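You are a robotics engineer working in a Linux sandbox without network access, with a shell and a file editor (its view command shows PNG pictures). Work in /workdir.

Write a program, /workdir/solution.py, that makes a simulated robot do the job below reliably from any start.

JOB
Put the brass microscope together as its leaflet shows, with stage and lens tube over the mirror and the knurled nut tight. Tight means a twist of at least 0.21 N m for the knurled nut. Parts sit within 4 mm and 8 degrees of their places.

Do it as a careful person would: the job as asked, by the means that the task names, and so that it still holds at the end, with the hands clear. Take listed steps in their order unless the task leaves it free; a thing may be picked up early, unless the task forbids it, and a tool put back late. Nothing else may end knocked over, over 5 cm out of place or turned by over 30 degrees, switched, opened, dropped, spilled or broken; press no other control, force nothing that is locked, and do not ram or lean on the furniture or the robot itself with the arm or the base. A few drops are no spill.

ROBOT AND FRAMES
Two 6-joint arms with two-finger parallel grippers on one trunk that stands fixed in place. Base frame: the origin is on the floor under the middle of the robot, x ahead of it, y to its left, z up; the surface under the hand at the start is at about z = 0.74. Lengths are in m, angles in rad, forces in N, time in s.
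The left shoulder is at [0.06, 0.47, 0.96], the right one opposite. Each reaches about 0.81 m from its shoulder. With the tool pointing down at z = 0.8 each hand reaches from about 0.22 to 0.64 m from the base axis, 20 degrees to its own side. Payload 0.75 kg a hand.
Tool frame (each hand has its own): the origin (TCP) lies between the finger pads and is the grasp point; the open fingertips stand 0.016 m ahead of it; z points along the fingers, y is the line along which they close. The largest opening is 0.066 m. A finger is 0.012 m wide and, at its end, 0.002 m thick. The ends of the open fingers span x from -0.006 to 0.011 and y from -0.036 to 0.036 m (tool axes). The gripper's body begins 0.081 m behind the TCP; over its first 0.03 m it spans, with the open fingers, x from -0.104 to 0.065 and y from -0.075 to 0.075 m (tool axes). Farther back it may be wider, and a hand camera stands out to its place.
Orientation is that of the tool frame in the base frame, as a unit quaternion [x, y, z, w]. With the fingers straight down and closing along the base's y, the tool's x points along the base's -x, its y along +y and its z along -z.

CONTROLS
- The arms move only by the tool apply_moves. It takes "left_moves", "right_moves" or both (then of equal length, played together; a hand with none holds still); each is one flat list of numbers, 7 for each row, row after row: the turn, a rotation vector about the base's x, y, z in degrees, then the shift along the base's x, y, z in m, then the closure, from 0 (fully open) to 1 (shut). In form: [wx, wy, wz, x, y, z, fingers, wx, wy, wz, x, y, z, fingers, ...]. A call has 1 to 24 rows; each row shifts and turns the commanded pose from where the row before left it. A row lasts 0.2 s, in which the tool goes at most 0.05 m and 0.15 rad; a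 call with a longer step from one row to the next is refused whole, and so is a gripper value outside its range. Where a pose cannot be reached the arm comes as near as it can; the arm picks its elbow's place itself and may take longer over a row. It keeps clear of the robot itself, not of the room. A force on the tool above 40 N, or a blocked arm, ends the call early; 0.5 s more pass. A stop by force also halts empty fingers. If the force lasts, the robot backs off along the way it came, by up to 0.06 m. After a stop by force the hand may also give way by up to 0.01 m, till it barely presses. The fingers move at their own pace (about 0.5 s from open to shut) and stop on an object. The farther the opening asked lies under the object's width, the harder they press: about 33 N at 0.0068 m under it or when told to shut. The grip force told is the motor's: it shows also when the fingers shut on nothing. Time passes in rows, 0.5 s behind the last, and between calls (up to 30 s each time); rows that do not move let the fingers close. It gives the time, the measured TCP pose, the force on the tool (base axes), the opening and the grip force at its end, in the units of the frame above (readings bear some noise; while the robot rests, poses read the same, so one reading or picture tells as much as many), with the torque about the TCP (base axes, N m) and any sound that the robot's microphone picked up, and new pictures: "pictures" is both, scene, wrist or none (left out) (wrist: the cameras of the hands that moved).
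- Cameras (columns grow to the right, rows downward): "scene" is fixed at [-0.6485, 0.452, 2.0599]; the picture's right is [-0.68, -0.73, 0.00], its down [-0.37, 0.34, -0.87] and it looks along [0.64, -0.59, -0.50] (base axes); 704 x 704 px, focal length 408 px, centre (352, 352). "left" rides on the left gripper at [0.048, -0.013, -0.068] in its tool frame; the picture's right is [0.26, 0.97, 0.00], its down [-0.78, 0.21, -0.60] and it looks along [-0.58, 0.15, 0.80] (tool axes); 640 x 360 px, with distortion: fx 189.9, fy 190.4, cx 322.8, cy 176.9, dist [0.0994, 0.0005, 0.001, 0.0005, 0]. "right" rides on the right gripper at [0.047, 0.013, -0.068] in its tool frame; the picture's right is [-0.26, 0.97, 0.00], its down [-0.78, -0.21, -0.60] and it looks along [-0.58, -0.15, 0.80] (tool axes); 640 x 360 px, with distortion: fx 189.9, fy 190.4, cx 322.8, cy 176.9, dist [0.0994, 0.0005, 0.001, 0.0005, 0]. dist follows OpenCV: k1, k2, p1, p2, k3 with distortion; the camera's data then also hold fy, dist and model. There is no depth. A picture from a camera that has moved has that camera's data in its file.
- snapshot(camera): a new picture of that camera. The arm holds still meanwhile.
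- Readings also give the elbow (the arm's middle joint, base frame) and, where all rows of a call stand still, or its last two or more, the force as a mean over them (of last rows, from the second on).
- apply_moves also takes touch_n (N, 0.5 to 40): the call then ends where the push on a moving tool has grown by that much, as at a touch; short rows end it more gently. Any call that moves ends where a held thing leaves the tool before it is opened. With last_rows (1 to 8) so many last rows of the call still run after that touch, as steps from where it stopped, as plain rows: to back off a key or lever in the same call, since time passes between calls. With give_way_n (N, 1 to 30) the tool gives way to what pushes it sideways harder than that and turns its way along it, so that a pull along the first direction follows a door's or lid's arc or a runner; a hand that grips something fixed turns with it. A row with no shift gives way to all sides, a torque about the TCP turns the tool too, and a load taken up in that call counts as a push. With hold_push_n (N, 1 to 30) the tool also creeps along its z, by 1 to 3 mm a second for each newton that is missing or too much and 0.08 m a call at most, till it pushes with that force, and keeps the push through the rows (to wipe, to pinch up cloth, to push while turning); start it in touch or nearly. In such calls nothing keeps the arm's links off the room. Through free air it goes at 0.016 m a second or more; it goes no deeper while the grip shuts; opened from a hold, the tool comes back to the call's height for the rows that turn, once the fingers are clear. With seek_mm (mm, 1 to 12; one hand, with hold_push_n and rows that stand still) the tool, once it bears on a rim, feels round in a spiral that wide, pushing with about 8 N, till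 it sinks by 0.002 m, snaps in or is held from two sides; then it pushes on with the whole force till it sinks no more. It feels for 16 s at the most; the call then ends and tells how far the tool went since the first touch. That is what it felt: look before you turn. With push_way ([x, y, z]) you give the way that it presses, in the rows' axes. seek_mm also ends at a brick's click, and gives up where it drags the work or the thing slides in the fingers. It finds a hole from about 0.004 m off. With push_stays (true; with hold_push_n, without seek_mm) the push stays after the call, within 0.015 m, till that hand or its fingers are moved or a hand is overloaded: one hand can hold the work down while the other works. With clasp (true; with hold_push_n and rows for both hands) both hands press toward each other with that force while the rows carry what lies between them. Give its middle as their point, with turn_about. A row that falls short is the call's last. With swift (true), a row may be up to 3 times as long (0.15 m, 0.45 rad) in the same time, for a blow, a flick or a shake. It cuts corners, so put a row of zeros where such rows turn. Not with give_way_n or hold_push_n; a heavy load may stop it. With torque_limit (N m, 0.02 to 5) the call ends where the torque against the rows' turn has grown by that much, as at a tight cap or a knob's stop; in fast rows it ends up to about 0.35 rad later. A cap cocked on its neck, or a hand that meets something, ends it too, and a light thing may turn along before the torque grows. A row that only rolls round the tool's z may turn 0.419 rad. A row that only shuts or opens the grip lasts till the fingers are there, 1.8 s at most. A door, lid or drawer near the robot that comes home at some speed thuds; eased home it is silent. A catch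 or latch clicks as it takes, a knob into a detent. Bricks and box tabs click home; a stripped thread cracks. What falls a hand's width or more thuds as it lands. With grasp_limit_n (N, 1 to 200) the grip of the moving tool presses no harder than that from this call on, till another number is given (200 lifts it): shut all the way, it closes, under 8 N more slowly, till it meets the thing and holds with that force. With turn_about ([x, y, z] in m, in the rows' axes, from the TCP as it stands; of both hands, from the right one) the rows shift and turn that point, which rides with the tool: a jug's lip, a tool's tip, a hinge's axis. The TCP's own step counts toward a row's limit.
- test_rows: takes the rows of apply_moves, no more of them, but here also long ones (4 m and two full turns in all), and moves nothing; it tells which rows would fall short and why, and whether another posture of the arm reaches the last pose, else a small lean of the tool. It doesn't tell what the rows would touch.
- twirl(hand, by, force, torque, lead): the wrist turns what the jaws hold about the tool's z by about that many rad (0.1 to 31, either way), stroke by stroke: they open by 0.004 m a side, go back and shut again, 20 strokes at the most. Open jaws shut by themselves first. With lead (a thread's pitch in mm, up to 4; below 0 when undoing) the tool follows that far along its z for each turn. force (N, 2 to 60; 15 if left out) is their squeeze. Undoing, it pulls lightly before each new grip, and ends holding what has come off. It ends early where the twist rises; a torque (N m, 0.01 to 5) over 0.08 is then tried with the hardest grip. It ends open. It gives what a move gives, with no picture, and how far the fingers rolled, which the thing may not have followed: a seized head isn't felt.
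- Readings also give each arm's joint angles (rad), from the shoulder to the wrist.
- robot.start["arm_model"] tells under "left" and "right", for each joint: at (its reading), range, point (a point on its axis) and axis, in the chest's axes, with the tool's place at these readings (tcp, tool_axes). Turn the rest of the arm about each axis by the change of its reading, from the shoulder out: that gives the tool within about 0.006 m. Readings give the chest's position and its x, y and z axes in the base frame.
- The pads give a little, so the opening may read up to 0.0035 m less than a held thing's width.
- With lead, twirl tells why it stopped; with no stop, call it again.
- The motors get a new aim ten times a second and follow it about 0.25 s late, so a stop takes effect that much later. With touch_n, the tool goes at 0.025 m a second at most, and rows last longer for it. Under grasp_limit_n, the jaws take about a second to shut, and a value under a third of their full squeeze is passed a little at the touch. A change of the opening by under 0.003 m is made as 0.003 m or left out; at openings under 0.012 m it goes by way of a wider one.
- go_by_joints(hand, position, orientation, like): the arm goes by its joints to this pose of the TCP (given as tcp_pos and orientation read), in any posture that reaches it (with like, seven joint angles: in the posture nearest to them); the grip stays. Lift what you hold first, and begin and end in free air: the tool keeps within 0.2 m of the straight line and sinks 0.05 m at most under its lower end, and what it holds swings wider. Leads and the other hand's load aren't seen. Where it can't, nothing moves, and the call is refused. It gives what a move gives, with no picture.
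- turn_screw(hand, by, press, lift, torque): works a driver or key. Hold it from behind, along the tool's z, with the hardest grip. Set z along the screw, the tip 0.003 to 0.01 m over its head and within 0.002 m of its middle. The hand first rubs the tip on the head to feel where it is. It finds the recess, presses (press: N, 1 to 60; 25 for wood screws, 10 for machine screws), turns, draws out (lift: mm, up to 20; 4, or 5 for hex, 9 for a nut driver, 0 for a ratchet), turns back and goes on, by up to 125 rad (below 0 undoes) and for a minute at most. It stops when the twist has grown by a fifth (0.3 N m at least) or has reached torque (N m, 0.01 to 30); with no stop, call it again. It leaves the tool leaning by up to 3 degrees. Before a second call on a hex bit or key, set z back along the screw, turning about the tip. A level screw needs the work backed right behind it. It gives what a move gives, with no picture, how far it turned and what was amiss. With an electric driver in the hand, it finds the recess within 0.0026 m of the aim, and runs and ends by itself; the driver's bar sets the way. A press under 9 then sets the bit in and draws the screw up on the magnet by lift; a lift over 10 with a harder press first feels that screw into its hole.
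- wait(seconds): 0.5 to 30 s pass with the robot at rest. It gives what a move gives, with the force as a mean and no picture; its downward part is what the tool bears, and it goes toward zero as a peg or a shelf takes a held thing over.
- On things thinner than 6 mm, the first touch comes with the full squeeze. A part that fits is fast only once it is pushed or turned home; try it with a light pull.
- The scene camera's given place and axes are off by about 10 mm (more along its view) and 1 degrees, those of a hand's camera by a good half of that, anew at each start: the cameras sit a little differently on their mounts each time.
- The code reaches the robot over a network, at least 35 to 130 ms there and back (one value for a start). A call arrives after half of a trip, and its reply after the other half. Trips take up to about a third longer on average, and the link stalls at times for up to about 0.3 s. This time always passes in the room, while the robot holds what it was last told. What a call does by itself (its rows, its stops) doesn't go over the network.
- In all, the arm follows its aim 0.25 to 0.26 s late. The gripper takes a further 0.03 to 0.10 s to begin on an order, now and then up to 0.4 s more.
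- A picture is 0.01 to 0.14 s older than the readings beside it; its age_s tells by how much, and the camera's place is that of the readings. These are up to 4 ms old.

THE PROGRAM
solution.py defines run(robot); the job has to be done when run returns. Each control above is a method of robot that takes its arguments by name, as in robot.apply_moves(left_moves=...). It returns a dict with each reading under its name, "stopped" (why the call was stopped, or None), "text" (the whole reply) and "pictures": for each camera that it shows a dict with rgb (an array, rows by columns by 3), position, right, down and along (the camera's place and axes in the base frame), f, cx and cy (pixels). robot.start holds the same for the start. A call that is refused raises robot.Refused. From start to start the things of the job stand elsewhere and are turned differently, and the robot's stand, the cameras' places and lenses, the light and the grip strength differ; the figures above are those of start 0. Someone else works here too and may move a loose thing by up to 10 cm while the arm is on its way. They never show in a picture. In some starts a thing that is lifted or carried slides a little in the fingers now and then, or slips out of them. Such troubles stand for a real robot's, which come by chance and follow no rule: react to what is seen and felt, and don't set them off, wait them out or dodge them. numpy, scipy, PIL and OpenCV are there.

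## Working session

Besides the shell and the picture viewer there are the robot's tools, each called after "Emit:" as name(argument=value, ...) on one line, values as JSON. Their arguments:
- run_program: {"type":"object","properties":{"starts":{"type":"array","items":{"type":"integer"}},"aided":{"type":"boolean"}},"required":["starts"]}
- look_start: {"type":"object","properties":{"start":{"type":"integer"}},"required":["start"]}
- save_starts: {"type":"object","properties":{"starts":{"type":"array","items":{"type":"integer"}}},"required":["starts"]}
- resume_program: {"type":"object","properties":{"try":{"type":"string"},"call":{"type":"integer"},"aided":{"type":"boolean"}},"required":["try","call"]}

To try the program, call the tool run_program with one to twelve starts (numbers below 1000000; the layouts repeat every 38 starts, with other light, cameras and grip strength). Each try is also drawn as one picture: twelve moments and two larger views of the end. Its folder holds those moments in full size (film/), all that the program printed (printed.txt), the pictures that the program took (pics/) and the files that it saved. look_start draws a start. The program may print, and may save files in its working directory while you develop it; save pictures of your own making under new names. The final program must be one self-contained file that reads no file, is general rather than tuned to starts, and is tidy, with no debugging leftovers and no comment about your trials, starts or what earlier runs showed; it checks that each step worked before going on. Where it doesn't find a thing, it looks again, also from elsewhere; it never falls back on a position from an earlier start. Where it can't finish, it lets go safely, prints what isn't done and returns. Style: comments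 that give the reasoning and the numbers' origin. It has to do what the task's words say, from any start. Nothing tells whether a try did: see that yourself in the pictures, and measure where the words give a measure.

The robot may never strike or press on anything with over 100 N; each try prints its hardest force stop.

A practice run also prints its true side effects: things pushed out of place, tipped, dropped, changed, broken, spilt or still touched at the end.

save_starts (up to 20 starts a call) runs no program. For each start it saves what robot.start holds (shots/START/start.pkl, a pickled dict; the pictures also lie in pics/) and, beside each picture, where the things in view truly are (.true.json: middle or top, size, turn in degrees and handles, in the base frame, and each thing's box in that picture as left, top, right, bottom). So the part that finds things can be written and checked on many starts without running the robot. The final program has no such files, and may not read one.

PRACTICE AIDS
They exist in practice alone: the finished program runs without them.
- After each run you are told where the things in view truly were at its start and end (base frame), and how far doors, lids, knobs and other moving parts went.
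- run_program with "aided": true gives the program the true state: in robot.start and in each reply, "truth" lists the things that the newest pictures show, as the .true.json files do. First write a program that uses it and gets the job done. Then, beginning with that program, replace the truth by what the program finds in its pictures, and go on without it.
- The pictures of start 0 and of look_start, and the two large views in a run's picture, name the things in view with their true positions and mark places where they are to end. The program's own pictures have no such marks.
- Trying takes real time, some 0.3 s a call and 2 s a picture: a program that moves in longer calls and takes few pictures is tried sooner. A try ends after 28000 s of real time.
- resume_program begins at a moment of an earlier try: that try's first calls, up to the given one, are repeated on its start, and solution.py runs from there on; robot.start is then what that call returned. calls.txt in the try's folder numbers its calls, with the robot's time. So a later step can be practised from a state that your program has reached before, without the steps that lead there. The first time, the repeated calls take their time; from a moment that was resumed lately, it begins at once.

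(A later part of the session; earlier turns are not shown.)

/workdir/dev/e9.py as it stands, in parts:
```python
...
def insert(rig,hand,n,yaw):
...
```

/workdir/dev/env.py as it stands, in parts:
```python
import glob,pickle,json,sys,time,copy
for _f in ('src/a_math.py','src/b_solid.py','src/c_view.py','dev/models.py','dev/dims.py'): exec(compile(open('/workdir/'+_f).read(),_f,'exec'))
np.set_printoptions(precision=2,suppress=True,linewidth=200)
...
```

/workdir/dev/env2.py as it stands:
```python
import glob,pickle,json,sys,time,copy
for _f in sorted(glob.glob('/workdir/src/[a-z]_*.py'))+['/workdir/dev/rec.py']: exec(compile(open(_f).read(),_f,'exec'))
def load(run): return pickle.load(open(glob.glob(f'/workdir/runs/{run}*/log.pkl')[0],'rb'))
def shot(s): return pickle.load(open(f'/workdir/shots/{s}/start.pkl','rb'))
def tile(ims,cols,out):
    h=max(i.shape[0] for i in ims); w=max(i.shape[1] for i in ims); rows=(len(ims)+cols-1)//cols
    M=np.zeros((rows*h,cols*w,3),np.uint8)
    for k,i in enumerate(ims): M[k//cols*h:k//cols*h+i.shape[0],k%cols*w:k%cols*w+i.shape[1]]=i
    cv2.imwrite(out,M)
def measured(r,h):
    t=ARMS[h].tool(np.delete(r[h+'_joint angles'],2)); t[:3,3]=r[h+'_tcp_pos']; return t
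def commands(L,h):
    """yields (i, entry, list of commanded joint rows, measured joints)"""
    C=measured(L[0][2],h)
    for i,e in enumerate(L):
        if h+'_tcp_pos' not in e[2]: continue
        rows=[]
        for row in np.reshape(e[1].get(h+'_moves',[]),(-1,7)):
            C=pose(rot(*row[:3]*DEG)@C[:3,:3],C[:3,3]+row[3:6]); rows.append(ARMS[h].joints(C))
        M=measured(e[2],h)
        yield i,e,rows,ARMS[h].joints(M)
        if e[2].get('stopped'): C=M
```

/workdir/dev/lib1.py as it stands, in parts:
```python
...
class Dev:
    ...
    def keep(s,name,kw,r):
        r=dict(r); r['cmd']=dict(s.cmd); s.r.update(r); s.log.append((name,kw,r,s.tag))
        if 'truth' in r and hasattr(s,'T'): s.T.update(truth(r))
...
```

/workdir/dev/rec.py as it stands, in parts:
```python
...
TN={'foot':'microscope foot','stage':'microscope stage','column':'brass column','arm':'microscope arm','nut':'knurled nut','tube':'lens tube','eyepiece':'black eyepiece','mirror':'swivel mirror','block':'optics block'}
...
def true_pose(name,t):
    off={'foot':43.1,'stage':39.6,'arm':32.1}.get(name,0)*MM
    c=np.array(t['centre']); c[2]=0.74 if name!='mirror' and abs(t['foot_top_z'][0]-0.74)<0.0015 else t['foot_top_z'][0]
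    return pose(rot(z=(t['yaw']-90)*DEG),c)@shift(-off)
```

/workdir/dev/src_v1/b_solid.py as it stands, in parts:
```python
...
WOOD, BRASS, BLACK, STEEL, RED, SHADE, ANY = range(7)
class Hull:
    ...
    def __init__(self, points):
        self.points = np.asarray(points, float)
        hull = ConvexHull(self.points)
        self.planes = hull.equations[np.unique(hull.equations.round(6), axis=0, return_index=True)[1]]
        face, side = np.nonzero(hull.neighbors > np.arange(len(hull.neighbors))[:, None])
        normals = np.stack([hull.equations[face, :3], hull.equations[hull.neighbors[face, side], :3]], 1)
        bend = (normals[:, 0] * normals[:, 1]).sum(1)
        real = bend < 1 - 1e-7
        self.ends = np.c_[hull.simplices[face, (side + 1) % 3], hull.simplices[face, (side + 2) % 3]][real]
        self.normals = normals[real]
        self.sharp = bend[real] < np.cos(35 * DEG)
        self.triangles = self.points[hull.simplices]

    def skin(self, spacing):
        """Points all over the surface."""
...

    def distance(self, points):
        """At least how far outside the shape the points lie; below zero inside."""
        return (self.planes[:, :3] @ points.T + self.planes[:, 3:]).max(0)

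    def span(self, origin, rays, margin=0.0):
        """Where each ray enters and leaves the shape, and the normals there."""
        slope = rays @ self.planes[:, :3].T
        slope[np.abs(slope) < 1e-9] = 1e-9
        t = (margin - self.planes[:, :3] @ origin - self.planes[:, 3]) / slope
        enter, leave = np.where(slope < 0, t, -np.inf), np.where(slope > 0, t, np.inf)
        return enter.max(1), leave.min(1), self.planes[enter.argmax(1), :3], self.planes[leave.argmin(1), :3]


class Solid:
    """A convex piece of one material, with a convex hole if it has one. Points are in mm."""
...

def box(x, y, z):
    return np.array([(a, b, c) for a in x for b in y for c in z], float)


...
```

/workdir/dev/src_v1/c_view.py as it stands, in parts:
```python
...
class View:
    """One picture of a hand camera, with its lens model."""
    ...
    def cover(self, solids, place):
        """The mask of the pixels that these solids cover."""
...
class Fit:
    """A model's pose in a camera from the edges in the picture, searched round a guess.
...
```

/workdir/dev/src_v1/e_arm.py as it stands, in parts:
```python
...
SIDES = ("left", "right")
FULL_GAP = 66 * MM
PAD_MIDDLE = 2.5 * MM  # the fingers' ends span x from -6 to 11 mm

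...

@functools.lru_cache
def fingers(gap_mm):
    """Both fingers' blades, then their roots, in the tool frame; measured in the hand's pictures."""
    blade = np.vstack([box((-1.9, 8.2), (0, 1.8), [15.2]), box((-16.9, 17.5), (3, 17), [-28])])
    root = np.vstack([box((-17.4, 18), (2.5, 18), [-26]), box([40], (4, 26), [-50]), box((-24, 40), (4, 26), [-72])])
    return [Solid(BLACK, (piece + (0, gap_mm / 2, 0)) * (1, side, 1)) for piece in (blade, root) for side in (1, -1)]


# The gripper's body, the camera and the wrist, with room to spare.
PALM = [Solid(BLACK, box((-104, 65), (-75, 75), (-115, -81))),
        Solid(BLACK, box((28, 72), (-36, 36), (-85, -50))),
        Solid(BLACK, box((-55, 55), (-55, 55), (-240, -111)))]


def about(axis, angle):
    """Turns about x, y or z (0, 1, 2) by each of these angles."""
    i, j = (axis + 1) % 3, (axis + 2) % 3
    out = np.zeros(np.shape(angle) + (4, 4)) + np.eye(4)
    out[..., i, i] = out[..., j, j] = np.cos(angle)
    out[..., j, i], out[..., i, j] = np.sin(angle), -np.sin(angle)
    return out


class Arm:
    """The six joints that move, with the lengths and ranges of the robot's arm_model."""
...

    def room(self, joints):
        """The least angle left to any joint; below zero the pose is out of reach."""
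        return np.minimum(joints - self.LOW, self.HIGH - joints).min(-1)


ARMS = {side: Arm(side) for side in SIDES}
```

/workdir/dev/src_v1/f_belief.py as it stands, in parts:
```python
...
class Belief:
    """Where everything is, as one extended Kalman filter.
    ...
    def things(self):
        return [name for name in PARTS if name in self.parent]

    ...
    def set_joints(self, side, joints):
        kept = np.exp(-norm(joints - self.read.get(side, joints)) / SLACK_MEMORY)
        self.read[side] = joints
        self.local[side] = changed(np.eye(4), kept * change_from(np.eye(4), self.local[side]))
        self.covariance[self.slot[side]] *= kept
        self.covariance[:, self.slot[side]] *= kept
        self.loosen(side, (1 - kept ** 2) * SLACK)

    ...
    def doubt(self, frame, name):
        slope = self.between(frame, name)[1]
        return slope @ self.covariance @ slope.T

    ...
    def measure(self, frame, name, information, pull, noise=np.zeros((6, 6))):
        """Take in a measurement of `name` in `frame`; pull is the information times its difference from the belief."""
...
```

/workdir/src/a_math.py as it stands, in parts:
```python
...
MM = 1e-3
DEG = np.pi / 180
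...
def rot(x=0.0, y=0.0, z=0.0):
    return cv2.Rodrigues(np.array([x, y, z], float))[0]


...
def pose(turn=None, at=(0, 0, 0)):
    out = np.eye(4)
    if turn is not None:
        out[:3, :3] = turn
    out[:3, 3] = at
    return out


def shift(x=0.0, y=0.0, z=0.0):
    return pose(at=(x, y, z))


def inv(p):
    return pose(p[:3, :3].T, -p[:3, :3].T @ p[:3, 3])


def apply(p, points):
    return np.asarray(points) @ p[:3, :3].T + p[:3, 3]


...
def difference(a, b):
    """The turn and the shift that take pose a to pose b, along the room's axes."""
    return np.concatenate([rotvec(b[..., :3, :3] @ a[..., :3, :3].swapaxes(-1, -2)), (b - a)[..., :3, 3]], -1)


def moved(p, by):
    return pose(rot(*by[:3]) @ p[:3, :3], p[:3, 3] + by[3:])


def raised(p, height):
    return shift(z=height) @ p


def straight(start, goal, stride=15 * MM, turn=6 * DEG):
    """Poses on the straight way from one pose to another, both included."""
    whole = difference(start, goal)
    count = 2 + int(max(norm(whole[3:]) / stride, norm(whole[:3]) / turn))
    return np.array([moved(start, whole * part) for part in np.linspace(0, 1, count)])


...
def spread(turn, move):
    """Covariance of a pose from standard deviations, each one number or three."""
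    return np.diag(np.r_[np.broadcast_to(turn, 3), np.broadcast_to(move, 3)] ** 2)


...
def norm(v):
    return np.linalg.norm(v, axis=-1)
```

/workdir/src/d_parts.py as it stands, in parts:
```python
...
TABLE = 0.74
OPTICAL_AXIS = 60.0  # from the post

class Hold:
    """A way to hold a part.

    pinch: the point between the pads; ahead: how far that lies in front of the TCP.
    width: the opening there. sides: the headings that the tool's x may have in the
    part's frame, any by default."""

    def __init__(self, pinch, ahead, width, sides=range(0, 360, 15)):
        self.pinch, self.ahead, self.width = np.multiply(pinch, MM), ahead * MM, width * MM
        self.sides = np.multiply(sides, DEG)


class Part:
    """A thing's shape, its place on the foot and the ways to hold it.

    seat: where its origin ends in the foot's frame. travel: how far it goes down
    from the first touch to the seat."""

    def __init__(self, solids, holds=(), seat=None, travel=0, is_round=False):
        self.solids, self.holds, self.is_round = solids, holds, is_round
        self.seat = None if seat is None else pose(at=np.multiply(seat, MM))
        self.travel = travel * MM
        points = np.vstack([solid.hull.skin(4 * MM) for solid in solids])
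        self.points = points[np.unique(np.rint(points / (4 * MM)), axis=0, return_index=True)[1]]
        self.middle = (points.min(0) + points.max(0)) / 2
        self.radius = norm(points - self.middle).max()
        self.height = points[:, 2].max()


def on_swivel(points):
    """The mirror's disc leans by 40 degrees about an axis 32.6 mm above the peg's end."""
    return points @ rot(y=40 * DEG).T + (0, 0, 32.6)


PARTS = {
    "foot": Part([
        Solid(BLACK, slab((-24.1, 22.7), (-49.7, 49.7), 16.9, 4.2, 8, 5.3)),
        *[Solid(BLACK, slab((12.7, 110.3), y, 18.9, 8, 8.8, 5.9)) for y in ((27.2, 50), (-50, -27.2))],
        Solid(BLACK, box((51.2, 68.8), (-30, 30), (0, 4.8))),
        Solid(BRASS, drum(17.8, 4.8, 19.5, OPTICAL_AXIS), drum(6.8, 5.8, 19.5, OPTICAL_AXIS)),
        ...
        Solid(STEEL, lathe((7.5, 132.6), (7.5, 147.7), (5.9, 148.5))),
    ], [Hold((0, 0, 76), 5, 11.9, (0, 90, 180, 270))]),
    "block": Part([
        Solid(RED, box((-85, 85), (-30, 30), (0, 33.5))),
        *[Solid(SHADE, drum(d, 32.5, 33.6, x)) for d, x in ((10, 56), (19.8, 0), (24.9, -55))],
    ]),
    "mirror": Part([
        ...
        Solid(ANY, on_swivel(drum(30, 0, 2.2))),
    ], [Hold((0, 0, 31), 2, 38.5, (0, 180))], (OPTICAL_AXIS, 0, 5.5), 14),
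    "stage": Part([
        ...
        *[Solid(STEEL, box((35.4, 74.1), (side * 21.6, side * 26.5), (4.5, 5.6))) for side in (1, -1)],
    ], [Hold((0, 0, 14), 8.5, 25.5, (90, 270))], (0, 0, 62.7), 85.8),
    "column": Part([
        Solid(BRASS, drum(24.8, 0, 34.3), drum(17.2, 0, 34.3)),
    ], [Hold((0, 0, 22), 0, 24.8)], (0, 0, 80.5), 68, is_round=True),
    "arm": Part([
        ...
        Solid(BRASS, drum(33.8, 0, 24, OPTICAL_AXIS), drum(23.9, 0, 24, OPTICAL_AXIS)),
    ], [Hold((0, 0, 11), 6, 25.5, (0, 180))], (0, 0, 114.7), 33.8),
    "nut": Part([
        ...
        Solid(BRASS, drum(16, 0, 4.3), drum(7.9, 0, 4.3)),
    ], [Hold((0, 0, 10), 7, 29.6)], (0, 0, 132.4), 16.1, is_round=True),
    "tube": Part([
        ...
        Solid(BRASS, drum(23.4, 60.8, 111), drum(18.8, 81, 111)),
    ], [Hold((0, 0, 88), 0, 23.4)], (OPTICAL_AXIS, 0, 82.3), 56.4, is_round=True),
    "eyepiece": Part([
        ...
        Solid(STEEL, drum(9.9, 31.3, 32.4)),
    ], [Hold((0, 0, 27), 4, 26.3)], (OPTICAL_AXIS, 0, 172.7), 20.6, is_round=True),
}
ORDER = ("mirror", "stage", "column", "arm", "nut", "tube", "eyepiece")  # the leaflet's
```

View /workdir/pics/a.png

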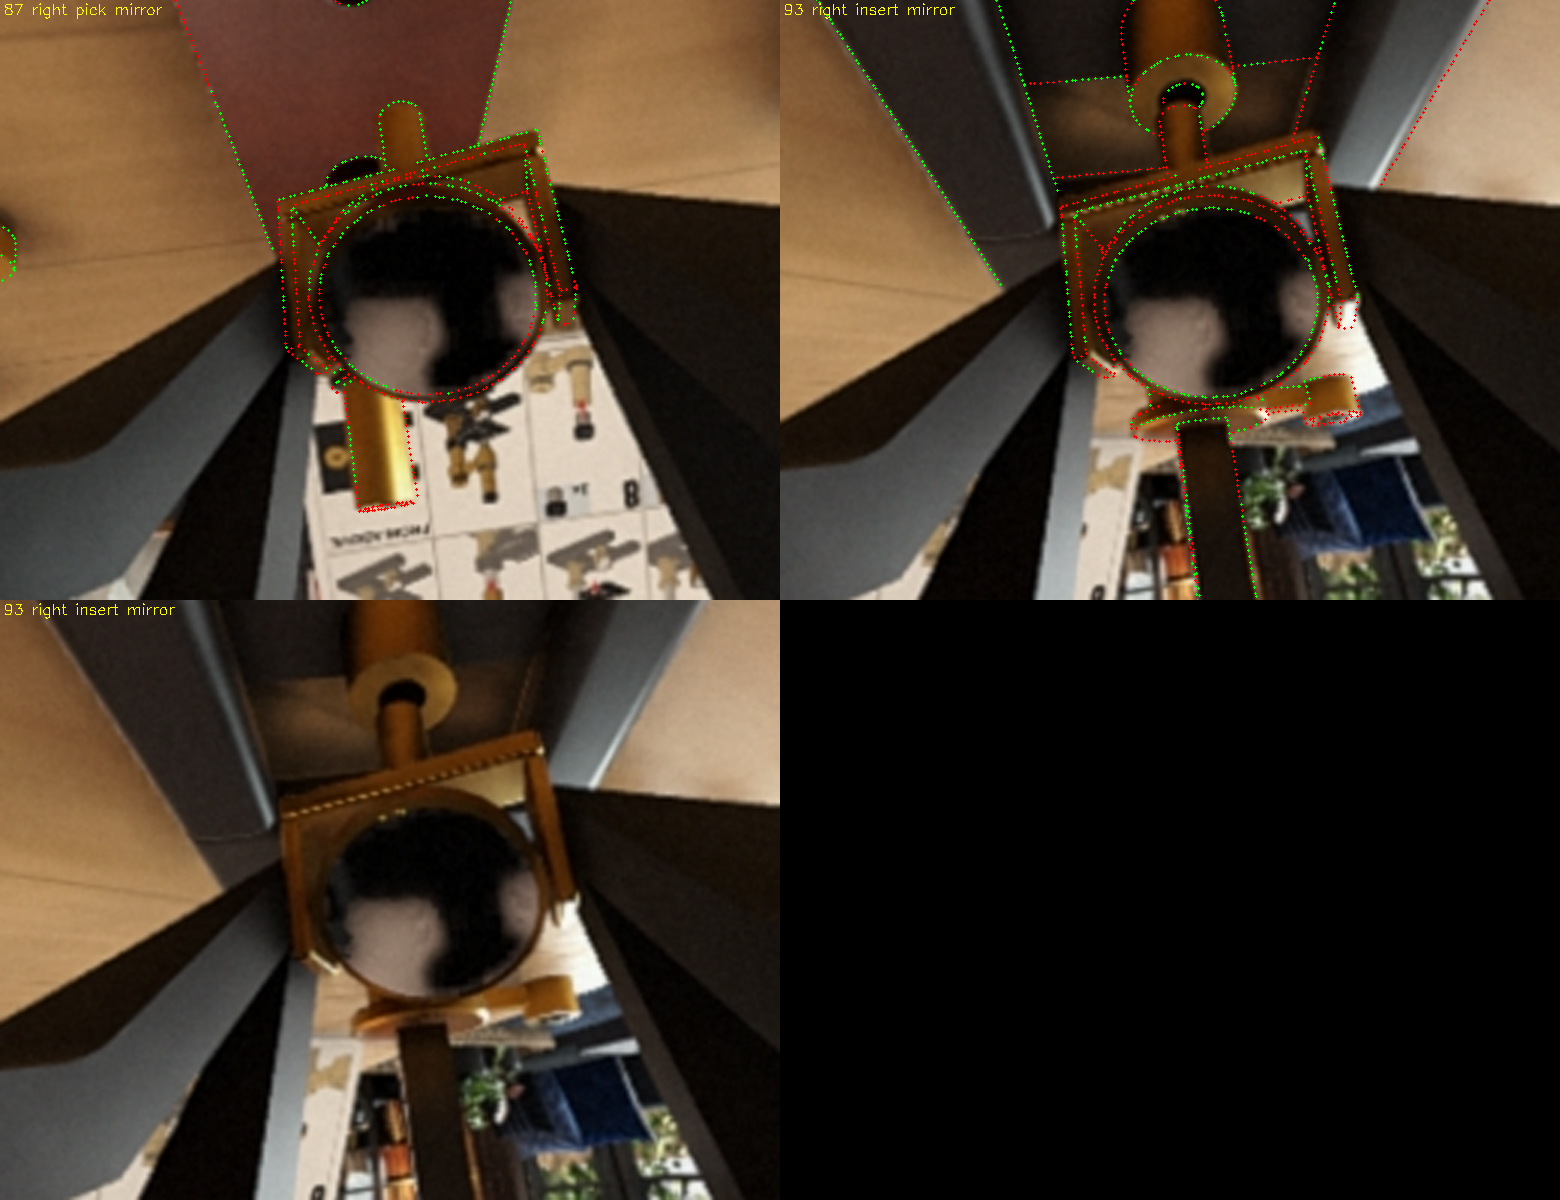

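```bash
cd /workdir; python3 - <<'E'
import re
s=open('src/b_solid.py').read()
s=s.replace('''        self.triangles = self.points[hull.simplices]
''','''        self.triangles = self.points[hull.simplices]
        self.volume = hull.volume
''')
s=s.replace('''def box(x, y, z):''','''class Body:
    """Solids that move as one, for keeping clear of things. Holes count as filled."""

    def __init__(self, solids):
        self.planes = np.vstack([solid.hull.planes for solid in solids])
        self.firsts = np.cumsum([0] + [len(solid.hull.planes) for solid in solids[:-1]])
        self.corners = np.vstack([solid.hull.points for solid in solids])
        self.middle = (self.corners.min(0) + self.corners.max(0)) / 2
        self.radius = norm(self.corners - self.middle).max()

    def distance(self, points, place=np.eye(4)):
        """At least how far each point lies outside, with the body at this place."""
        planes = self.planes @ inv(place)
        return np.maximum.reduceat(planes[:, :3] @ points.T + planes[:, 3:], self.firsts).min(0)


def box(x, y, z):''')
i=s.index('    def distance(self, points):\n        """At least how far outside the shape'); j=s.index('    def span(')
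s=s[:i]+s[j:]
open('src/b_solid.py','w').write(s)

d=open('src/d_parts.py').read()
i=d.index('class Hold:'); j=d.index('def on_swivel')
d=d[:i]+'''class Part:
    """A thing's shape, its place on the foot and the way to hold it.

    seat: where its origin ends in the foot's frame. travel: how far it goes down
    from the first touch to the seat. pinch: the point between the pads, `depth`
    behind the fingertips. width: the opening there. sides: the headings that the
    tool's x may have in the part's frame; a round part has none."""

    def __init__(self, solids, seat=None, travel=0, pinch=(0, 0, 0), depth=0, width=0, sides=()):
        self.solids, self.body = solids, Body(solids)
        self.seat = None if seat is None else pose(at=np.multiply(seat, MM))
        self.travel, self.depth, self.width = travel * MM, depth * MM, width * MM
        self.pinch = np.multiply(pinch, MM)
        self.round = len(sides) == 0
        self.sides = np.multiply(sides or [0], DEG)
        points = np.vstack([solid.hull.skin(4 * MM) for solid in solids])
        self.points = points[np.unique(np.rint(points / (5 * MM)), axis=0, return_index=True)[1]]
        self.height = points[:, 2].max()
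        self.rests = [shift(z=TABLE)]


'''+d[j:]
for a,b in [
("[Hold((0, 0, 76), 5, 11.9, (0, 90, 180, 270))]","pinch=(0, 0, 78), depth=10, width=11.9, sides=(0, 90, 180, 270)"),
("(0, 0), (19.8, 0)","(0, 0), (19.8, 0)"),
("(24.9, -55))],\n    ]),","(24.9, -55))],\n    ], sides=(0, 180)),"),
("[Hold((0, 0, 31), 2, 38.5, (0, 180))], (OPTICAL_AXIS, 0, 5.5), 14","seat=(OPTICAL_AXIS, 0, 6), travel=14, pinch=(0, 0, 30), depth=11, width=38.5, sides=(0, 180)"),
("[Hold((0, 0, 14), 8.5, 25.5, (90, 270))], (0, 0, 62.7), 85.8","seat=(0, 0, 63.7), travel=84.8, pinch=(0, 0, 14), depth=7.5, width=25.5, sides=(90, 270)"),
("[Hold((0, 0, 22), 0, 24.8)], (0, 0, 80.5), 68, is_round=True","seat=(0, 0, 81.7), travel=66.8, pinch=(0, 0, 20), depth=11, width=24.8"),
("[Hold((0, 0, 11), 6, 25.5, (0, 180))], (0, 0, 114.7), 33.8","seat=(0, 0, 115.8), travel=32.7, pinch=(1, 0, 11), depth=9, width=25.5, sides=(0, 180)"),
("[Hold((0, 0, 10), 7, 29.6)], (0, 0, 132.4), 16.1, is_round=True","seat=(0, 0, 133.7), travel=14.8, pinch=(0, 0, 11), depth=6.5, width=29.6"),
("[Hold((0, 0, 88), 0, 23.4)], (OPTICAL_AXIS, 0, 82.3), 56.4, is_round=True","seat=(OPTICAL_AXIS, 0, 83.4), travel=56.4, pinch=(0, 0, 90), depth=12, width=23.4"),
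("[Hold((0, 0, 27), 4, 26.3)], (OPTICAL_AXIS, 0, 172.7), 20.6, is_round=True","seat=(OPTICAL_AXIS, 0, 173.8), travel=20.6, pinch=(0, 0, 27), depth=8, width=26.3"),
]:
    d=d.replace(a,b)
d=d.replace('''ORDER = (''','''PEG_HOLE = shift(56 * MM, 0, 20.5 * MM)  # where the mirror stands in the block
ORDER = (''')
open('src/d_parts.py','w').write(d)

e=open('src/e_arm.py').read()
e=e.replace("PAD_MIDDLE = 2.5 * MM  # the fingers' ends span x from -6 to 11 mm","FINGERTIP = np.array([2.0, 0, 15.5]) * MM  # the middle between the fingers' ends, in the tool frame")
i=e.index('# The gripper\'s body, the camera'); j=e.index('def about')
e=e[:i]+'''@functools.lru_cache
def jaws(gap_mm):
    return Body(fingers(gap_mm))


# The gripper's body, the camera and the wrist in the tool frame; the forearm as seen from the wrist.
PALM = Body([Solid(BLACK, box((-104, 65), (-75, 75), (-115, -81))),
             Solid(BLACK, box((28, 72), (-36, 36), (-85, -50))),
             Solid(BLACK, box((-55, 55), (-55, 55), (-240, -111)))])
FOREARM = Body([Solid(BLACK, box((-300, 0), (-45, 45), (-45, 45)))])


'''+e[j:]
open('src/e_arm.py','w').write(e)
E
cat > src/g_hand.py <<'E'


# ------------------------------------------------------------------ moving
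class Trouble(Exception):
    """A step didn't work out; `names` are the things whose places are now in doubt."""

    def __init__(self, what, *names):
        super().__init__(what)
        self.names = names


class Hand:
    """Moves one arm to true poses.

    The joints are soft (about 0.3 N for each millimetre at the tool) and have
    friction, so the command has to lead the tool. Quick moves leave an error of
    several millimetres. Near things the hand goes in short steps, each of which
    takes out most of the last one's error; that holds it to about a millimetre."""
    GAIN = 0.7
    MOST_LEAD = np.array([12, 12, 18]) * MM  # bounds the force on anything in the way to some 5 N
    HOIST = 1.5 * DEG  # the shoulder's friction: it needs this much more lead to rise than to sink

    def __init__(self, rig, side):
        self.rig, self.belief, self.side, self.arm = rig, rig.belief, side, ARMS[side]
        self.command = None
        self.astray = False  # a row fell short, so the robot's commanded pose isn't known
        self.rising = False
        self.lag = 0.0  # how far the tool trails its command when it sinks freely
        self.closure = 0.0
        self.holds = None

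    def read(self, reply):
        # The TCP's position is told more finely than the joints are.
        self.reading = self.arm.tool(np.delete(reply[self.side + "_joint angles"], 2))
        self.reading[:3, 3] = reply[self.side + "_tcp_pos"]
        self.joints = self.arm.joints(self.reading)
        self.gap = reply[self.side + "_finger_gap"]
        self.twist = self.reading[:3, 2] @ reply[self.side + "_ft_torque"]
        self.belief.set_joints(self.side, self.joints)
        if self.command is None or reply.get("stopped"):
            self.command, self.rising, self.astray = self.reading, False, False
        elif any(key.startswith(self.side) and "reach" in key for key in reply):
            self.command, self.astray = self.reading, True

    @property
    def place(self):
        return self.belief.place(self.side)

    def joints_for(self, tool):
        """What the motors read when the tool truly has this pose."""
        return self.arm.joints(tool @ inv(self.belief.local[self.side])) - self.belief.offset[self.side]

    def hoisted(self, joints, part):
        return self.arm.tool(joints - np.multiply.outer(part, [0, self.HOIST, 0, 0, 0, 0]))

    def play(self, commands, rest=0, picture=False, **options):
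        """Send commanded poses as rows, then `rest` rows that stand still."""
        commands = [*commands, *[commands[-1] if len(commands) else self.command] * rest]
        for first in range(0, len(commands), 24):
            tools = np.array([self.command, *commands[first:first + 24]])
            rows = difference(tools[:-1], tools[1:]) / np.repeat([DEG, 1], 3)
            rows = np.c_[rows, np.full(len(rows), self.closure)]
            self.command = tools[-1]
            shows = "wrist" if picture and first + 24 >= len(commands) else "none"
            reply = self.rig.call("apply_moves", **{self.side + "_moves": rows.ravel().tolist()}, pictures=shows, **options)
            if reply["stopped"] or self.astray:
                break
        if self.holds and self.gap < PARTS[self.holds].width - 5 * MM:
            raise Trouble(f"the {self.holds} slipped out of the fingers", self.holds)
        if reply["stopped"] and "torque_limit" not in options:
            raise Trouble(f"the {self.side} hand was stopped: {reply['stopped']}")
        return reply

    def regain(self):
        """Give the robot a commanded pose that is known again; only for free air."""
        self.rig.call("go_by_joints", hand=self.side, position=self.reading[:3, 3].tolist(),
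                      orientation=Rotation.from_matrix(self.reading[:3, :3]).as_quat().tolist(),
                      like=np.insert(self.joints, 2, 0).tolist())
        self.rising = self.astray = False

    def follow(self, way, pace=0.035):
        """Go quickly through these closely spaced joint positions, `pace` metres a row."""
        if self.astray:
            self.regain()
        steps = difference(self.arm.tool(way[:-1]), self.arm.tool(way[1:]))
        # A row may turn by 0.15 rad; the move starts and ends gently.
        rows = np.r_[0, np.cumsum(np.maximum(norm(steps[:, 3:]) / pace, norm(steps[:, :3]) / 0.115))]
        speed = np.r_[0.25, 0.6, np.ones(int(rows[-1])), 0.6, 0.25]
        marks = np.r_[0, np.cumsum(speed)] / speed.sum() * rows[-1]
        aims = np.array([np.interp(marks, rows, angles) for angles in way.T]).T
        # The present lead fades on the way, and the shoulder gets its own wherever it has to rise.
        lead = difference(self.arm.tool(aims[0]), self.command)
        commands, hoist = [], 0.0
        for number, (before, aim) in enumerate(zip(aims, aims[1:]), 1):
            hoist = np.clip(hoist + np.clip((before[1] - aim[1]) / DEG, -0.34, 0.34), 0, 1)
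            commands.append(moved(self.hoisted(aim, hoist), lead * max(0, 1 - number / 4)))
        self.rising, self.lag = hoist > 0.5, 0.0
        self.play(commands, rest=2)
        if self.astray:
            raise Trouble(f"the {self.side} arm didn't reach a pose on its way")

    def step(self, aim, onward, gain=GAIN, most_lead=MOST_LEAD, push=None):
        """Move the command on from one true pose to the next, and towards `aim` by a part of the error there.

        With `push`, the height isn't steered: the command lies that much lower than free sinking needs."""
        aim, onward = self.joints_for(np.array([aim, onward]))
        before = self.reading
        lead = difference(self.hoisted(aim, self.rising), self.command) + gain * difference(before, self.arm.tool(aim))
        goal = self.arm.tool(onward)
        climb = (goal - before)[2, 3]
        self.rising = push is None and climb > (-1.5 * MM if self.rising else 4 * MM)
        lead[:3] *= min(1, 5 * DEG / norm(lead[:3] + 1e-9))
        lead[3:] = np.clip(lead[3:], -most_lead, most_lead)
        if push is not None:
            lead[5] = -climb - self.lag - push
        self.play(straight(self.command, moved(self.hoisted(onward, self.rising), lead), 5 * MM, 1.5 * DEG)[1:])
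        if push is None and (before - self.reading)[2, 3] > 2.5 * MM:
            self.lag += 0.6 * ((self.reading - self.command)[2, 3] - self.lag)

    def steer(self, goal, tolerance=1.2 * MM, point=(0, 0, 0), stride=10 * MM, tries=8, **options):
        """Straight to a true pose nearby, till `point` of the tool's frame is within `tolerance` sideways."""
        way = straight(self.place, goal, stride, 10 * DEG)
        for aim, onward in zip(way, way[1:]):
            self.step(aim, onward, **options)
        for _ in range(tries):
            off = apply(goal, point) - apply(self.place, point)
            # Friction in the shoulder makes the height the least exact, and the hardest to win back.
            if max(norm(off[:2]), -off[2] / 1.5, off[2] / 3.5, norm(difference(self.place, goal)[:3]) / 12) < tolerance:
                break
            self.step(goal, goal, **options)
        return apply(self.place, point) - apply(goal, point)

    def rise(self, height):
        """Straight up, slowly at first while the fingers may still be next to something."""
        start = self.place
        marks = [0, *np.arange(5 * MM, min(height, 20 * MM), 7 * MM), *np.arange(30 * MM, height, 20 * MM), height]
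        for low, high in zip(marks, marks[1:]):
            self.step(raised(start, low), raised(start, high))
        for _ in range(4):
            if (self.place - start)[2, 3] > height - 5 * MM:
                break
            self.step(raised(start, height), raised(start, height))

    def roll(self, angle, per_row=0.3, **options):
        """Turn about the tool's own axis."""
        angles = np.linspace(0, angle, 2 + int(abs(angle) / per_row))[1:]
        return self.play(self.command @ about(2, angles), **options)

    def set_gap(self, gap, **options):
        self.closure = float(np.clip(1 - gap / FULL_GAP, 0, 1))
        self.play([], rest=2, **options)


class Rig:
    """The robot, and what is believed about it and the parts."""

    def __init__(self, robot):
        self.robot = robot
        self.belief = Belief()
        self.hands = {side: Hand(self, side) for side in SIDES}
        for hand in self.hands.values():
            hand.read(robot.start)

    def call(self, name, **arguments):
        reply = getattr(self.robot, name)(**arguments)
        for hand in self.hands.values():
            hand.read(reply)
        return reply

    def picture(self, hand):
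        view = View(hand.play([], rest=1, picture=True)["pictures"][hand.side])
        view.side, view.joints, view.gap = hand.side, hand.joints, round(hand.gap / MM)
        return view

    def fit(self, view, name, extra=np.zeros((6, 6))):
        """Look for a thing's edges near where it is believed to be."""
        belief, camera = self.belief, view.side + " camera"
        tool = inv(belief.local[camera])
        held = belief.parent[name] == view.side
        view.hidden[:] = 0 if held else cv2.dilate(view.cover(fingers(view.gap), tool), np.ones((7, 7), np.uint8))
        from_room = inv(belief.place(camera))
        others = [(PARTS[other].solids, from_room @ belief.place(other)) for other in belief.things() if other != name]
        if held:
            others.append((fingers(view.gap), tool))
        covariance = 1.5 * belief.doubt(camera, name) + spread(0.3 * DEG, 0.5 * MM) + extra
        return Fit(view, PARTS[name].solids, from_room @ belief.place(name), covariance, others)

    def take_in(self, view, name, fit):
        # What the model's own errors leave open, more so along the line of sight.
        sight = inv(fit.place)[:3, 3]
        noise = spread(0.25 * DEG, 0.15 * MM)
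        noise[3:, 3:] += np.outer(sight, sight) * 0.003 ** 2
        self.belief.measure(view.side + " camera", name, fit.information, fit.pull, noise)
E
cat > src/h_plan.py <<'E'


# ------------------------------------------------------------------ planning
CELL = 4 * MM
CORNER = np.array([0.12, -0.52])  # of the part of the table that the hands can reach
CELLS = np.array([190, 280])
TURNS = about(2, np.arange(24) * 15 * DEG)
HOVER = 45 * MM  # over a thing before it is taken, and after it is left
ABOVE_ENTRY = 25 * MM
SPARE = 16 * MM  # the fingers open this much wider than a part
# Costs are in units of about one radian of lean.
EXTRA_MOVE, IN_THE_WAY = 2.5, 4.0


def cells_of(points):
    """The index of each point's cell in a map of the table."""
    index = np.clip(np.rint((points[..., :2] - CORNER) / CELL), 0, CELLS - 1).astype(int)
    return index[..., 0], index[..., 1]


def distance_map(points):
    empty = np.ones(CELLS, bool)
    empty[cells_of(points)] = False
    return ndimage.distance_transform_edt(empty) * CELL if len(points) else np.ones(CELLS)


def aimed(lean, heading):
    """The tool pointing down with its x to this heading, the wrist leaning that way."""
    return rot(z=heading) @ rot(y=lean) @ rot(x=np.pi)


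def lean_of(tools):
    return np.arccos(np.clip(-tools[..., 2, 2], -1, 1))


@functools.lru_cache
def grips(name):
    """The tool's poses in the part's frame at which only the pads touch the part."""
    part = PARTS[name]
    tools = [pose(aimed(lean * DEG, side), part.pinch) @ shift(*(0, 0, part.depth) - FINGERTIP)
             for side in part.sides for lean in range(-135, 140, 5)]
    return np.array([tool for tool in tools if PALM.distance(part.points, tool).min() > 3 * MM
                     and jaws(round(part.width / MM)).distance(part.points, tool).min() > -1.5 * MM])


class Stop:
    """One end of a move: the part's place, the hand's way down to it, and the loose parts in that way."""

    def __init__(self, cost=np.inf, place=None, sweep=(), blockers=()):
        self.cost, self.place, self.sweep, self.blockers = cost, place, list(sweep), set(blockers)


class Move:
    """One hand takes a thing by `grip` and leaves it on the "table", in the "block" or at its "seat"."""

    def __init__(self, name, hand, grip, start, end, onto):
        self.name, self.hand, self.grip, self.start, self.end, self.onto = name, hand, grip, start, end, onto
        self.cost = start.cost + end.cost
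        self.blockers = start.blockers | end.blockers


class Scene:
    """The things at given places, for trying moves out.

    clutter: points on everything that isn't part of the kit. table: the map of the
    cells that are known to be bare table or to lie under a part."""

    def __init__(self, hands, places, loose, clutter, table):
        self.hands, self.places, self.loose, self.clutter, self.table = hands, places, set(loose), clutter, table
        self.clouds = {name: apply(place, PARTS[name].points) for name, place in places.items()}
        self.clouds["clutter"] = clutter

    def but(self, **places):
        return Scene(self.hands, {**self.places, **places}, self.loose, self.clutter, self.table)

    def gaps(self, body, place, skip=()):
        """The distance to the table and to each thing nearby."""
        gaps = {"table": apply(place, body.corners)[:, 2].min() - TABLE}
        middle = apply(place, body.middle)
        for name, cloud in self.clouds.items():
            if name not in skip:
                offset = cloud - middle
                near = cloud[np.einsum("ij,ij->i", offset, offset) < (body.radius + 20 * MM) ** 2]
                if len(near):
                    gaps[name] = body.distance(near, place).min()
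        return gaps

    def bodies(self, hand, joints, gap):
        """The arm's bodies with their places, and the least distance that each should keep."""
        frames = hand.arm.frames(joints + hand.belief.offset[hand.side])
        return [(PALM, frames[-1], 7 * MM), (jaws(round(gap / MM)), frames[-1], 1.5 * MM), (FOREARM, frames[3], 7 * MM)]

    def clearance(self, hand, joints, gap, carried=None):
        """The least distance that the arm, and a part (name, pose in the tool) with it, keep from anything."""
        bodies = [(body, place) for body, place, _ in self.bodies(hand, joints, gap)]
        if carried:
            bodies.append((PARTS[carried[0]].body, bodies[0][1] @ carried[1]))
        return min(min(self.gaps(body, place, carried[:1] if carried else ()).values()) for body, place in bodies)

    def way(self, hand, goal, gap, carried=None):
        """Joint positions that lead to `goal`: up, across and down, no higher than it takes."""
        ends = np.array([hand.joints, goal])
        wanted = min(20 * MM, *[self.clearance(hand, end, gap, carried) - 2 * MM for end in ends])
        heights = hand.arm.tool(ends)[:, 2, 3]
        best = (-np.inf, None)
        for level in [0, *np.arange(heights.max(), 1.12, 0.03)]:
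            up, down = (hand.arm.lifted(end, np.linspace(0, max(0, level - z), 6)) for end, z in zip(ends, heights))
            corners = np.vstack([up, down[::-1]])
            way = np.vstack([np.linspace(a, b, 2 + int(np.abs(b - a).max() / 0.02)) for a, b in zip(corners, corners[1:])])
            # About every 2 cm that the palm's farthest corner goes.
            steps = difference(hand.arm.tool(way[:-1]), hand.arm.tool(way[1:]))
            gone = np.cumsum(norm(steps[:, 3:]) + 0.15 * norm(steps[:, :3])) // 0.02
            least = np.inf
            for joints in way[1:][np.diff(gone, prepend=0) > 0]:
                least = min(least, self.clearance(hand, joints, gap, carried))
                if least < best[0]:
                    break
            if least > best[0]:
                best = (least, way)
            if least >= wanted:
                break
        if best[0] < min(wanted, 3 * MM) - 3 * MM:
            raise Trouble(f"the {hand.side} hand has no free way")
        return best[1]

    def strain(self, hand, tools, rise):
        """The cost of tool poses that are reached from `rise` above; infinite beyond the arm's reach."""
        joints = hand.joints_for(np.stack([tools, raised(tools, rise)]))
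        room = hand.arm.room(joints).min(0)
        wrist = tools[..., :3, 3] - Arm.HAND * tools[..., :3, 2]
        # The palm would lie on the table, or the wrist come near the robot's mast.
        cramped = (wrist[..., 2] < TABLE + 0.1) | (norm(wrist[..., :2]) < 0.2)
        # A leaning wrist gives way under a push. Of the two ways to lean, the camera sees more from below.
        cost = lean_of(tools) ** 2 + 0.3 * np.maximum(0, tools[..., 2, 0]) + 0.04 * np.abs(joints[0, ..., 5])
        return np.where((room > 0.02) & ~cramped, cost + 3 * np.maximum(0, 0.3 - room), np.inf)

    def check(self, hand, name, grip, place, rise, cost):
        """The stop with the part at this place, if no more than loose parts are in the way."""
        part, sweep, hit = PARTS[name], [], set()
        for height in np.linspace(0, rise, 2 + int(rise / 0.05)):
            for body, at, margin in self.bodies(hand, hand.joints_for(raised(place @ grip, height)), part.width + SPARE):
                gaps = self.gaps(body, at, [name])
                # The fingertips may brush the table, and whatever the part itself rests on.
                brush = 3.5 * MM * (margin < 2 * MM)
                hit |= {other for other, gap in gaps.items() if gap < margin - brush * (other not in self.loose)}
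                sweep.append((body, at))
                if hit - self.loose:
                    return Stop()
            if not np.allclose(place[:3, 2:], self.places[name][:3, 2:], atol=2 * MM):
                gaps = self.gaps(part.body, raised(place, height), [name])
                hit |= {other for other in self.loose if gaps.get(other, 1) < 8 * MM}
                sweep.append((part.body, raised(place, height)))
        return Stop(cost + IN_THE_WAY * len(hit), place, sweep, hit)

    def stop(self, hand, name, grip, place, rise):
        """The best stop at this place; a round part may be taken from any side."""
        places = place @ TURNS if PARTS[name].round else place[None]
        costs, best = self.strain(hand, places @ grip, rise), Stop()
        for number in np.argsort(costs):
            if costs[number] >= best.cost:
                break
            best = min(best, self.check(hand, name, grip, places[number], rise, costs[number]), key=lambda s: s.cost)
        return best

    def seat_of(self, name):
        return self.places["foot"] @ PARTS[name].seat

    def ends(self, name):
        """For each hand and grip: the stop where the part is, and the stop at its seat."""
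        ends = []
        for hand in self.hands.values():
            for grip in grips(name):
                # The nut can only be turned with the tool along the screw.
                fits = name != "nut" or lean_of(grip) < 0.01
                ends.append((hand, grip, self.stop(hand, name, grip, self.places[name], HOVER),
                             self.stop(hand, name, grip, self.seat_of(name), PARTS[name].travel + ABOVE_ENTRY) if fits else Stop()))
        return ends

    def spots(self, name):
        """Places where the part can be left for a while: the poses, what they are on and their costs."""
        part = PARTS[name]
        spots = []
        if name == "mirror":
            spots += [(self.seat_of(name) @ turn, "seat", 0.5) for turn in TURNS]
            if "block" in self.places:
                spots += [(self.places["block"] @ PEG_HOLE @ turn, "block", 0.0) for turn in TURNS]
        taken = distance_map(np.vstack([cloud for other, cloud in self.clouds.items() if other != name]))
        room = np.minimum(taken, ndimage.distance_transform_edt(self.table) * CELL)
        grid = CORNER + CELL * np.stack(np.meshgrid(*[np.arange(0, n, 7) for n in CELLS]), -1).reshape(-1, 2)
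        grid = grid[room[cells_of(grid)] > 28 * MM]
        tilt = np.arccos(np.clip(self.places[name][2, 2], -1, 1))
        for rest in part.rests:
            # A part is only laid on its side as a step from upside down towards upright.
            if rest[2, 2] < 0.99 and np.arccos(rest[2, 2]) > tilt - 20 * DEG:
                continue
            for turn in TURNS[:1] if part.round and rest[2, 2] > 0.99 else TURNS:
                base = turn @ rest
                base[:2, 3] -= apply(base, part.pinch)[:2]
                outline = apply(base, part.points[::1 + len(part.points) // 40])[:, :2]
                free = room[cells_of(grid[:, None] + outline)].min(1)
                to_work = norm(grid - apply(self.places["foot"], (0.04, 0, 0))[:2])
                costs = (30 * np.maximum(0, 35 * MM - free) + norm(grid - self.places[name][:2, 3])
                         + 100 * part.height * np.maximum(0, 0.17 - to_work))
                spots += [(shift(*at) @ base, "table", cost) for at, cost in zip(grid[free > 16 * MM], costs[free > 16 * MM])]
        return spots

    def relay(self, name, ends, keep_clear=(), must_lead_on=True):
        """The best move to a spot from which the part can go on to its seat; None if there is none."""
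        part, spots = PARTS[name], self.spots(name)
        if not spots:
            return None
        places, own = np.array([spot[0] for spot in spots]), np.array([spot[2] for spot in spots])
        spins = TURNS[::2] if part.round else TURNS[:1]
        costs = np.full((2, len(ends), len(spots)), np.inf)
        for number, (hand, grip, *stops) in enumerate(ends):
            if min(stop.cost for stop in stops) < np.inf:
                strain = self.strain(hand, places[:, None] @ (spins @ grip), HOVER).min(1)
                costs[:, number] = [strain + stop.cost for stop in stops]
        # Without a next move in sight, it helps to bring the part nearer to upright.
        aimless = 12 + 6 * np.arccos(np.clip(places[:, 2, 2], -1, 1)) + np.where(must_lead_on, np.inf, 0)
        hopes = own + costs[0].min(0) + np.minimum(costs[1].min(0), aimless)
        best, least, tried = None, np.inf, 0
        for spot in np.argsort(hopes):
            if hopes[spot] >= least - 0.05 or tried > 60:
                break
            points = apply(places[spot], part.points)
            if any(body.distance(points, at).min() < 20 * MM for body, at in keep_clear):
                continue
            tried += 1
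            legs = []
            for leg in (0, 1):
                moves = [Move(name, hand, grip, stops[leg], self.stop(hand, name, grip, places[spot], HOVER), spots[spot][1])
                         for hand, grip, *stops in (ends[number] for number in np.argsort(costs[leg, :, spot])[:5])]
                legs.append(min(moves, key=lambda move: move.cost))
            total = own[spot] + legs[0].cost + min(legs[1].cost, aimless[spot])
            if total < least:
                best, least = legs[0], total
        if best:
            best.cost = least + EXTRA_MOVE
        return best

    def plan(self, name):
        """The first move of the cheapest way to bring a part to its seat, or None."""
        ends = self.ends(name)
        best = min((Move(name, *end, "seat") for end in ends), key=lambda move: move.cost)
        if best.cost > EXTRA_MOVE + 0.3:
            best = min(best, self.relay(name, ends, must_lead_on=best.cost < np.inf) or best, key=lambda move: move.cost)
        return best if best.cost < np.inf else None

    def unblocked(self, move, keep_clear=(), depth=3):
        """The move itself, or first the one that takes a loose part out of its way."""
        if move is None or not move.blockers:
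            return move
        if depth == 0:
            return None
        keep_clear = [*keep_clear, *move.start.sweep, *move.end.sweep]
        moves = [self.relay(name, self.ends(name), keep_clear, must_lead_on=False) for name in sorted(move.blockers)]
        best = min(filter(None, moves), key=lambda each: (len(each.blockers), each.cost), default=None)
        return self.unblocked(best, keep_clear, depth - 1)

    def nut_room(self, foot):
        """The joint room of the better hand, with the tool upright over the post of a foot at these places."""
        tools = foot[..., None, :, :] @ PARTS["nut"].seat @ TURNS[::6] @ grips("nut")[lean_of(grips("nut")).argmin()]
        return np.max([hand.arm.room(hand.joints_for(raised(tools, 0.04))).max(-1) for hand in self.hands.values()], 0)

    def slide(self, goal):
        """The best way to slide the foot to this place by its post."""
        start, best = self.places["foot"], None
        way = straight(start, goal, 0.02, 12 * DEG)
        for hand in self.hands.values():
            costs = self.strain(hand, way[[0, -1], None] @ grips("foot"), 2 * HOVER).sum(0)
            for number in np.argsort(costs)[:6]:
                if costs[number] < (best.cost if best else np.inf):
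                    grip = grips("foot")[number]
                    stops = [self.check(hand, "foot", grip, place, 2 * HOVER, 0) for place in way]
                    if all(stop.cost < np.inf for stop in stops):
                        blockers = set().union(*[stop.blockers for stop in stops])
                        end = Stop(costs[number] + IN_THE_WAY * len(blockers), goal, sum([stop.sweep for stop in stops], []), blockers)
                        best = min(best or Move("foot", hand, grip, Stop(), end, "table"),
                                   Move("foot", hand, grip, Stop(0, start), end, "table"), key=lambda move: move.cost)
        return best

    def plan_foot(self, with_mirror):
        """Where the foot should stand: the move that slides it there, or None if it stands well.

        Far from both shoulders the tool can't stand upright over the post, as the nut needs it to."""
        start = self.places["foot"]
        steps = np.arange(-0.2, 0.21, 0.02)
        goals = np.array([moved(start, np.array([0, 0, turn * DEG, x, y, 0])) for x in steps for y in steps
                          for turn in (0, -15, 15, -30, 30, 45)])
        room = self.nut_room(goals)
        goals, room = goals[room > 0.17], room[room > 0.17]
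        whole = difference(np.broadcast_to(start, goals.shape), goals)
        outline = PARTS["foot"].points[PARTS["foot"].points[:, 2] < 12 * MM][::4]
        ways = np.stack([apply(moved(start, by * part), outline) for by in whole for part in np.linspace(0.2, 1, 5)])
        swept = cells_of(ways.reshape(len(goals), -1, 3))
        costs = 6 * norm(whole[:, 3:]) + 0.5 * np.abs(whole[:, 2]) + 8 * np.maximum(0, 0.3 - room)
        costs += np.where(norm(whole) > 1e-6, EXTRA_MOVE / 2, 0)
        costs[~self.table[swept].all(1)] = np.inf
        in_the_way = np.zeros(len(goals))
        for name, cloud in self.clouds.items():
            if name in self.loose or name in ("block", "clutter"):
                distances = distance_map(cloud)
                limit = min(12 * MM, distances[cells_of(apply(start, outline))].min() - 1 * MM)
                in_the_way += np.where(distances[swept].min(1) < limit, IN_THE_WAY if name in self.loose else np.inf, 0)
        hopes = costs + in_the_way
        if with_mirror:
            hopes += self.mirror_hopes(goals)
        best, least = None, np.inf
        for number in np.argsort(hopes)[:25]:
            if hopes[number] >= least - 0.3:
                break
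            move = self.slide(goals[number]) if norm(whole[number]) > 1e-6 else "stay"
            if move:
                total = costs[number] + (0 if move == "stay" else move.cost)
                if with_mirror and total < least:
                    # Parts that the foot pushes aside will have been moved by then.
                    gone = {name: shift(z=-1) for name in (() if move == "stay" else move.blockers)}
                    mirror = self.but(foot=goals[number], **gone).plan("mirror")
                    total += mirror.cost if mirror else 50
                if total < least:
                    best, least = move, total
        if best is None:
            raise Trouble("there is no place for the foot where a hand can turn the nut")
        return None if best == "stay" else best

    def mirror_hopes(self, feet):
        """Roughly what the mirror's move costs for a foot at each of these places."""
        seats, hopes = feet @ PARTS["mirror"].seat, np.full(len(feet), EXTRA_MOVE + 2.0)
        for hand in self.hands.values():
            for grip in grips("mirror"):
                # Only a wrist that leans well away from the post clears it.
                if grip[0, 2] < -0.45:
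                    taking = self.strain(hand, self.places["mirror"] @ grip, HOVER)
                    hopes = np.minimum(hopes, taking + self.strain(hand, seats @ grip, HOVER))
        return hopes
E
python3 - <<'E'
e=open('/workdir/src/e_arm.py').read()
e=e.replace('''    def room(self, joints):''','''    def lifted(self, joints, heights):
        """The joints with the tool raised by each height, and drawn in where it would get out of reach."""
        tools = np.array([raised(self.tool(joints), height) for height in heights])
        wrists = tools[:, :3, 3] - self.HAND * tools[:, :3, 2] - self.shoulder
        reach = np.sqrt(max(0.57, norm(wrists[0])) ** 2 - wrists[:, 2:] ** 2)
        tools[:, :2, 3] -= wrists[:, :2] * np.maximum(0, 1 - reach / norm(wrists[:, :2])[:, None])
        return np.clip(self.joints(tools), np.minimum(self.LOW, joints), np.maximum(self.HIGH, joints))

    def room(self, joints):''')
open('/workdir/src/e_arm.py','w').write(e)
E
cat > dev/plansim.py <<'E'
exec(open('/workdir/dev/env2.py').read())
def truth_of(s):
    T={}
    for c in ('scene','left','right'):
        for t in json.load(open(f'/workdir/shots/{s}/pics/000_{c}.true.json'))['things']: T[t['name']]=t
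    return T
class Fake:
    def __init__(s,start): s.start=start
def world(s):
    T=truth_of(s); P={n:true_pose(n,T[TN[n]]) for n in PARTS if TN[n] in T}
    if np.dot(P['block'][:3,0],P['mirror'][:3,3]-P['block'][:3,3])<0: P['block']=P['block']@about(2,np.pi)
    F=P['foot']@shift(0.043)
    g=CORNER+CELL*np.stack(np.meshgrid(*[np.arange(n) for n in CELLS],indexing='ij'),-1)
    loc=apply(inv(F),np.dstack([g,np.full(g.shape[:2],TABLE)]))
    table=(loc[...,0]<0.235)&(loc[...,0]>-0.19)&(loc[...,1]>-0.285)&(loc[...,1]<0.37)
    cl=[apply(F,(-0.2-0.36*z,y,z)) for y in np.arange(-0.21,0.22,0.01) for z in np.arange(0,0.27,0.01)]
    cl+=[apply(F,(x,0.385,z)) for x in np.arange(-0.17,-0.04,0.01) for z in np.arange(0,0.15,0.01)]
    return P,np.array(cl),table
if __name__=='__main__':
  for s in map(int,sys.argv[1:]):
    t0=time.time(); rig=Rig(Fake(shot(s))); P,cl,table=world(s); loose=[n for n in ORDER if n in P and n!='mirror']; out=[]; done=[]; foot_ok=False
    try:
      for k in range(25):
        S=Scene(rig.hands,dict(P),[n for n in loose if n not in done],cl,table)
        m=None
        if not foot_ok:
            m=S.plan_foot(True)
            if m is None: foot_ok=True
        if m is None:
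            n=next((n for n in ORDER if n in P and n not in done),None)
            if n is None: break
            m=S.plan(n)
            if m is None: out.append('NOPLAN '+n); done.append(n); P[n]=S.seat_of(n); continue
        want=m; m=S.unblocked(m)
        if m is None: out.append(f'BLOCKED {want.name} by {want.blockers}'); break
        d=difference(P[m.name],m.end.place); final=m.onto=='seat' and (PARTS[m.name].round or abs(difference(S.seat_of(m.name),m.end.place)[2])<0.01)
        out.append(f"{m.hand.side[0].upper()}:{m.name}{'' if final else '>'+m.onto}/{lean_of(m.end.place@m.grip)/DEG:.0f}{'^' if (m.end.place@m.grip)[2,0]>0.01 else ''}"+(f'({d[3]*100:.0f},{d[4]*100:.0f},{d[2]/DEG:.0f})' if m.name=='foot' else ''))
        P[m.name]=m.end.place
        if m.name=='foot': foot_ok=True
        if final: done.append(m.name)
    except Trouble as e: out.append('TROUBLE '+str(e))
    print(s,f'{time.time()-t0:.0f}s',' '.join(out),flush=True)
E
export OMP_NUM_THREADS=1 OPENBLAS_NUM_THREADS=1; timeout 500 python3 dev/plansim.py 0 2 10
```

```text
0 2s L:foot>table/15(-6,-0,45) R:mirror/35 L:stage/5 L:column/5 L:arm/0 R:nut>table/10 L:nut/0 L:tube/35 L:eyepiece/30
2 2s L:foot>table/5(-2,-0,30) R:mirror>block/0 R:mirror/25 L:stage/5^ L:column/0 L:arm/0 L:nut/0 R:tube/25 R:eyepiece/25
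10 3s L:column>table/20 L:foot>table/50(-16,6,45) R:mirror/25 L:stage/0 L:column/15 L:arm/10 R:nut>table/10 L:nut>table/30 L:nut/0 R:tube/30 L:eyepiece/35^
```

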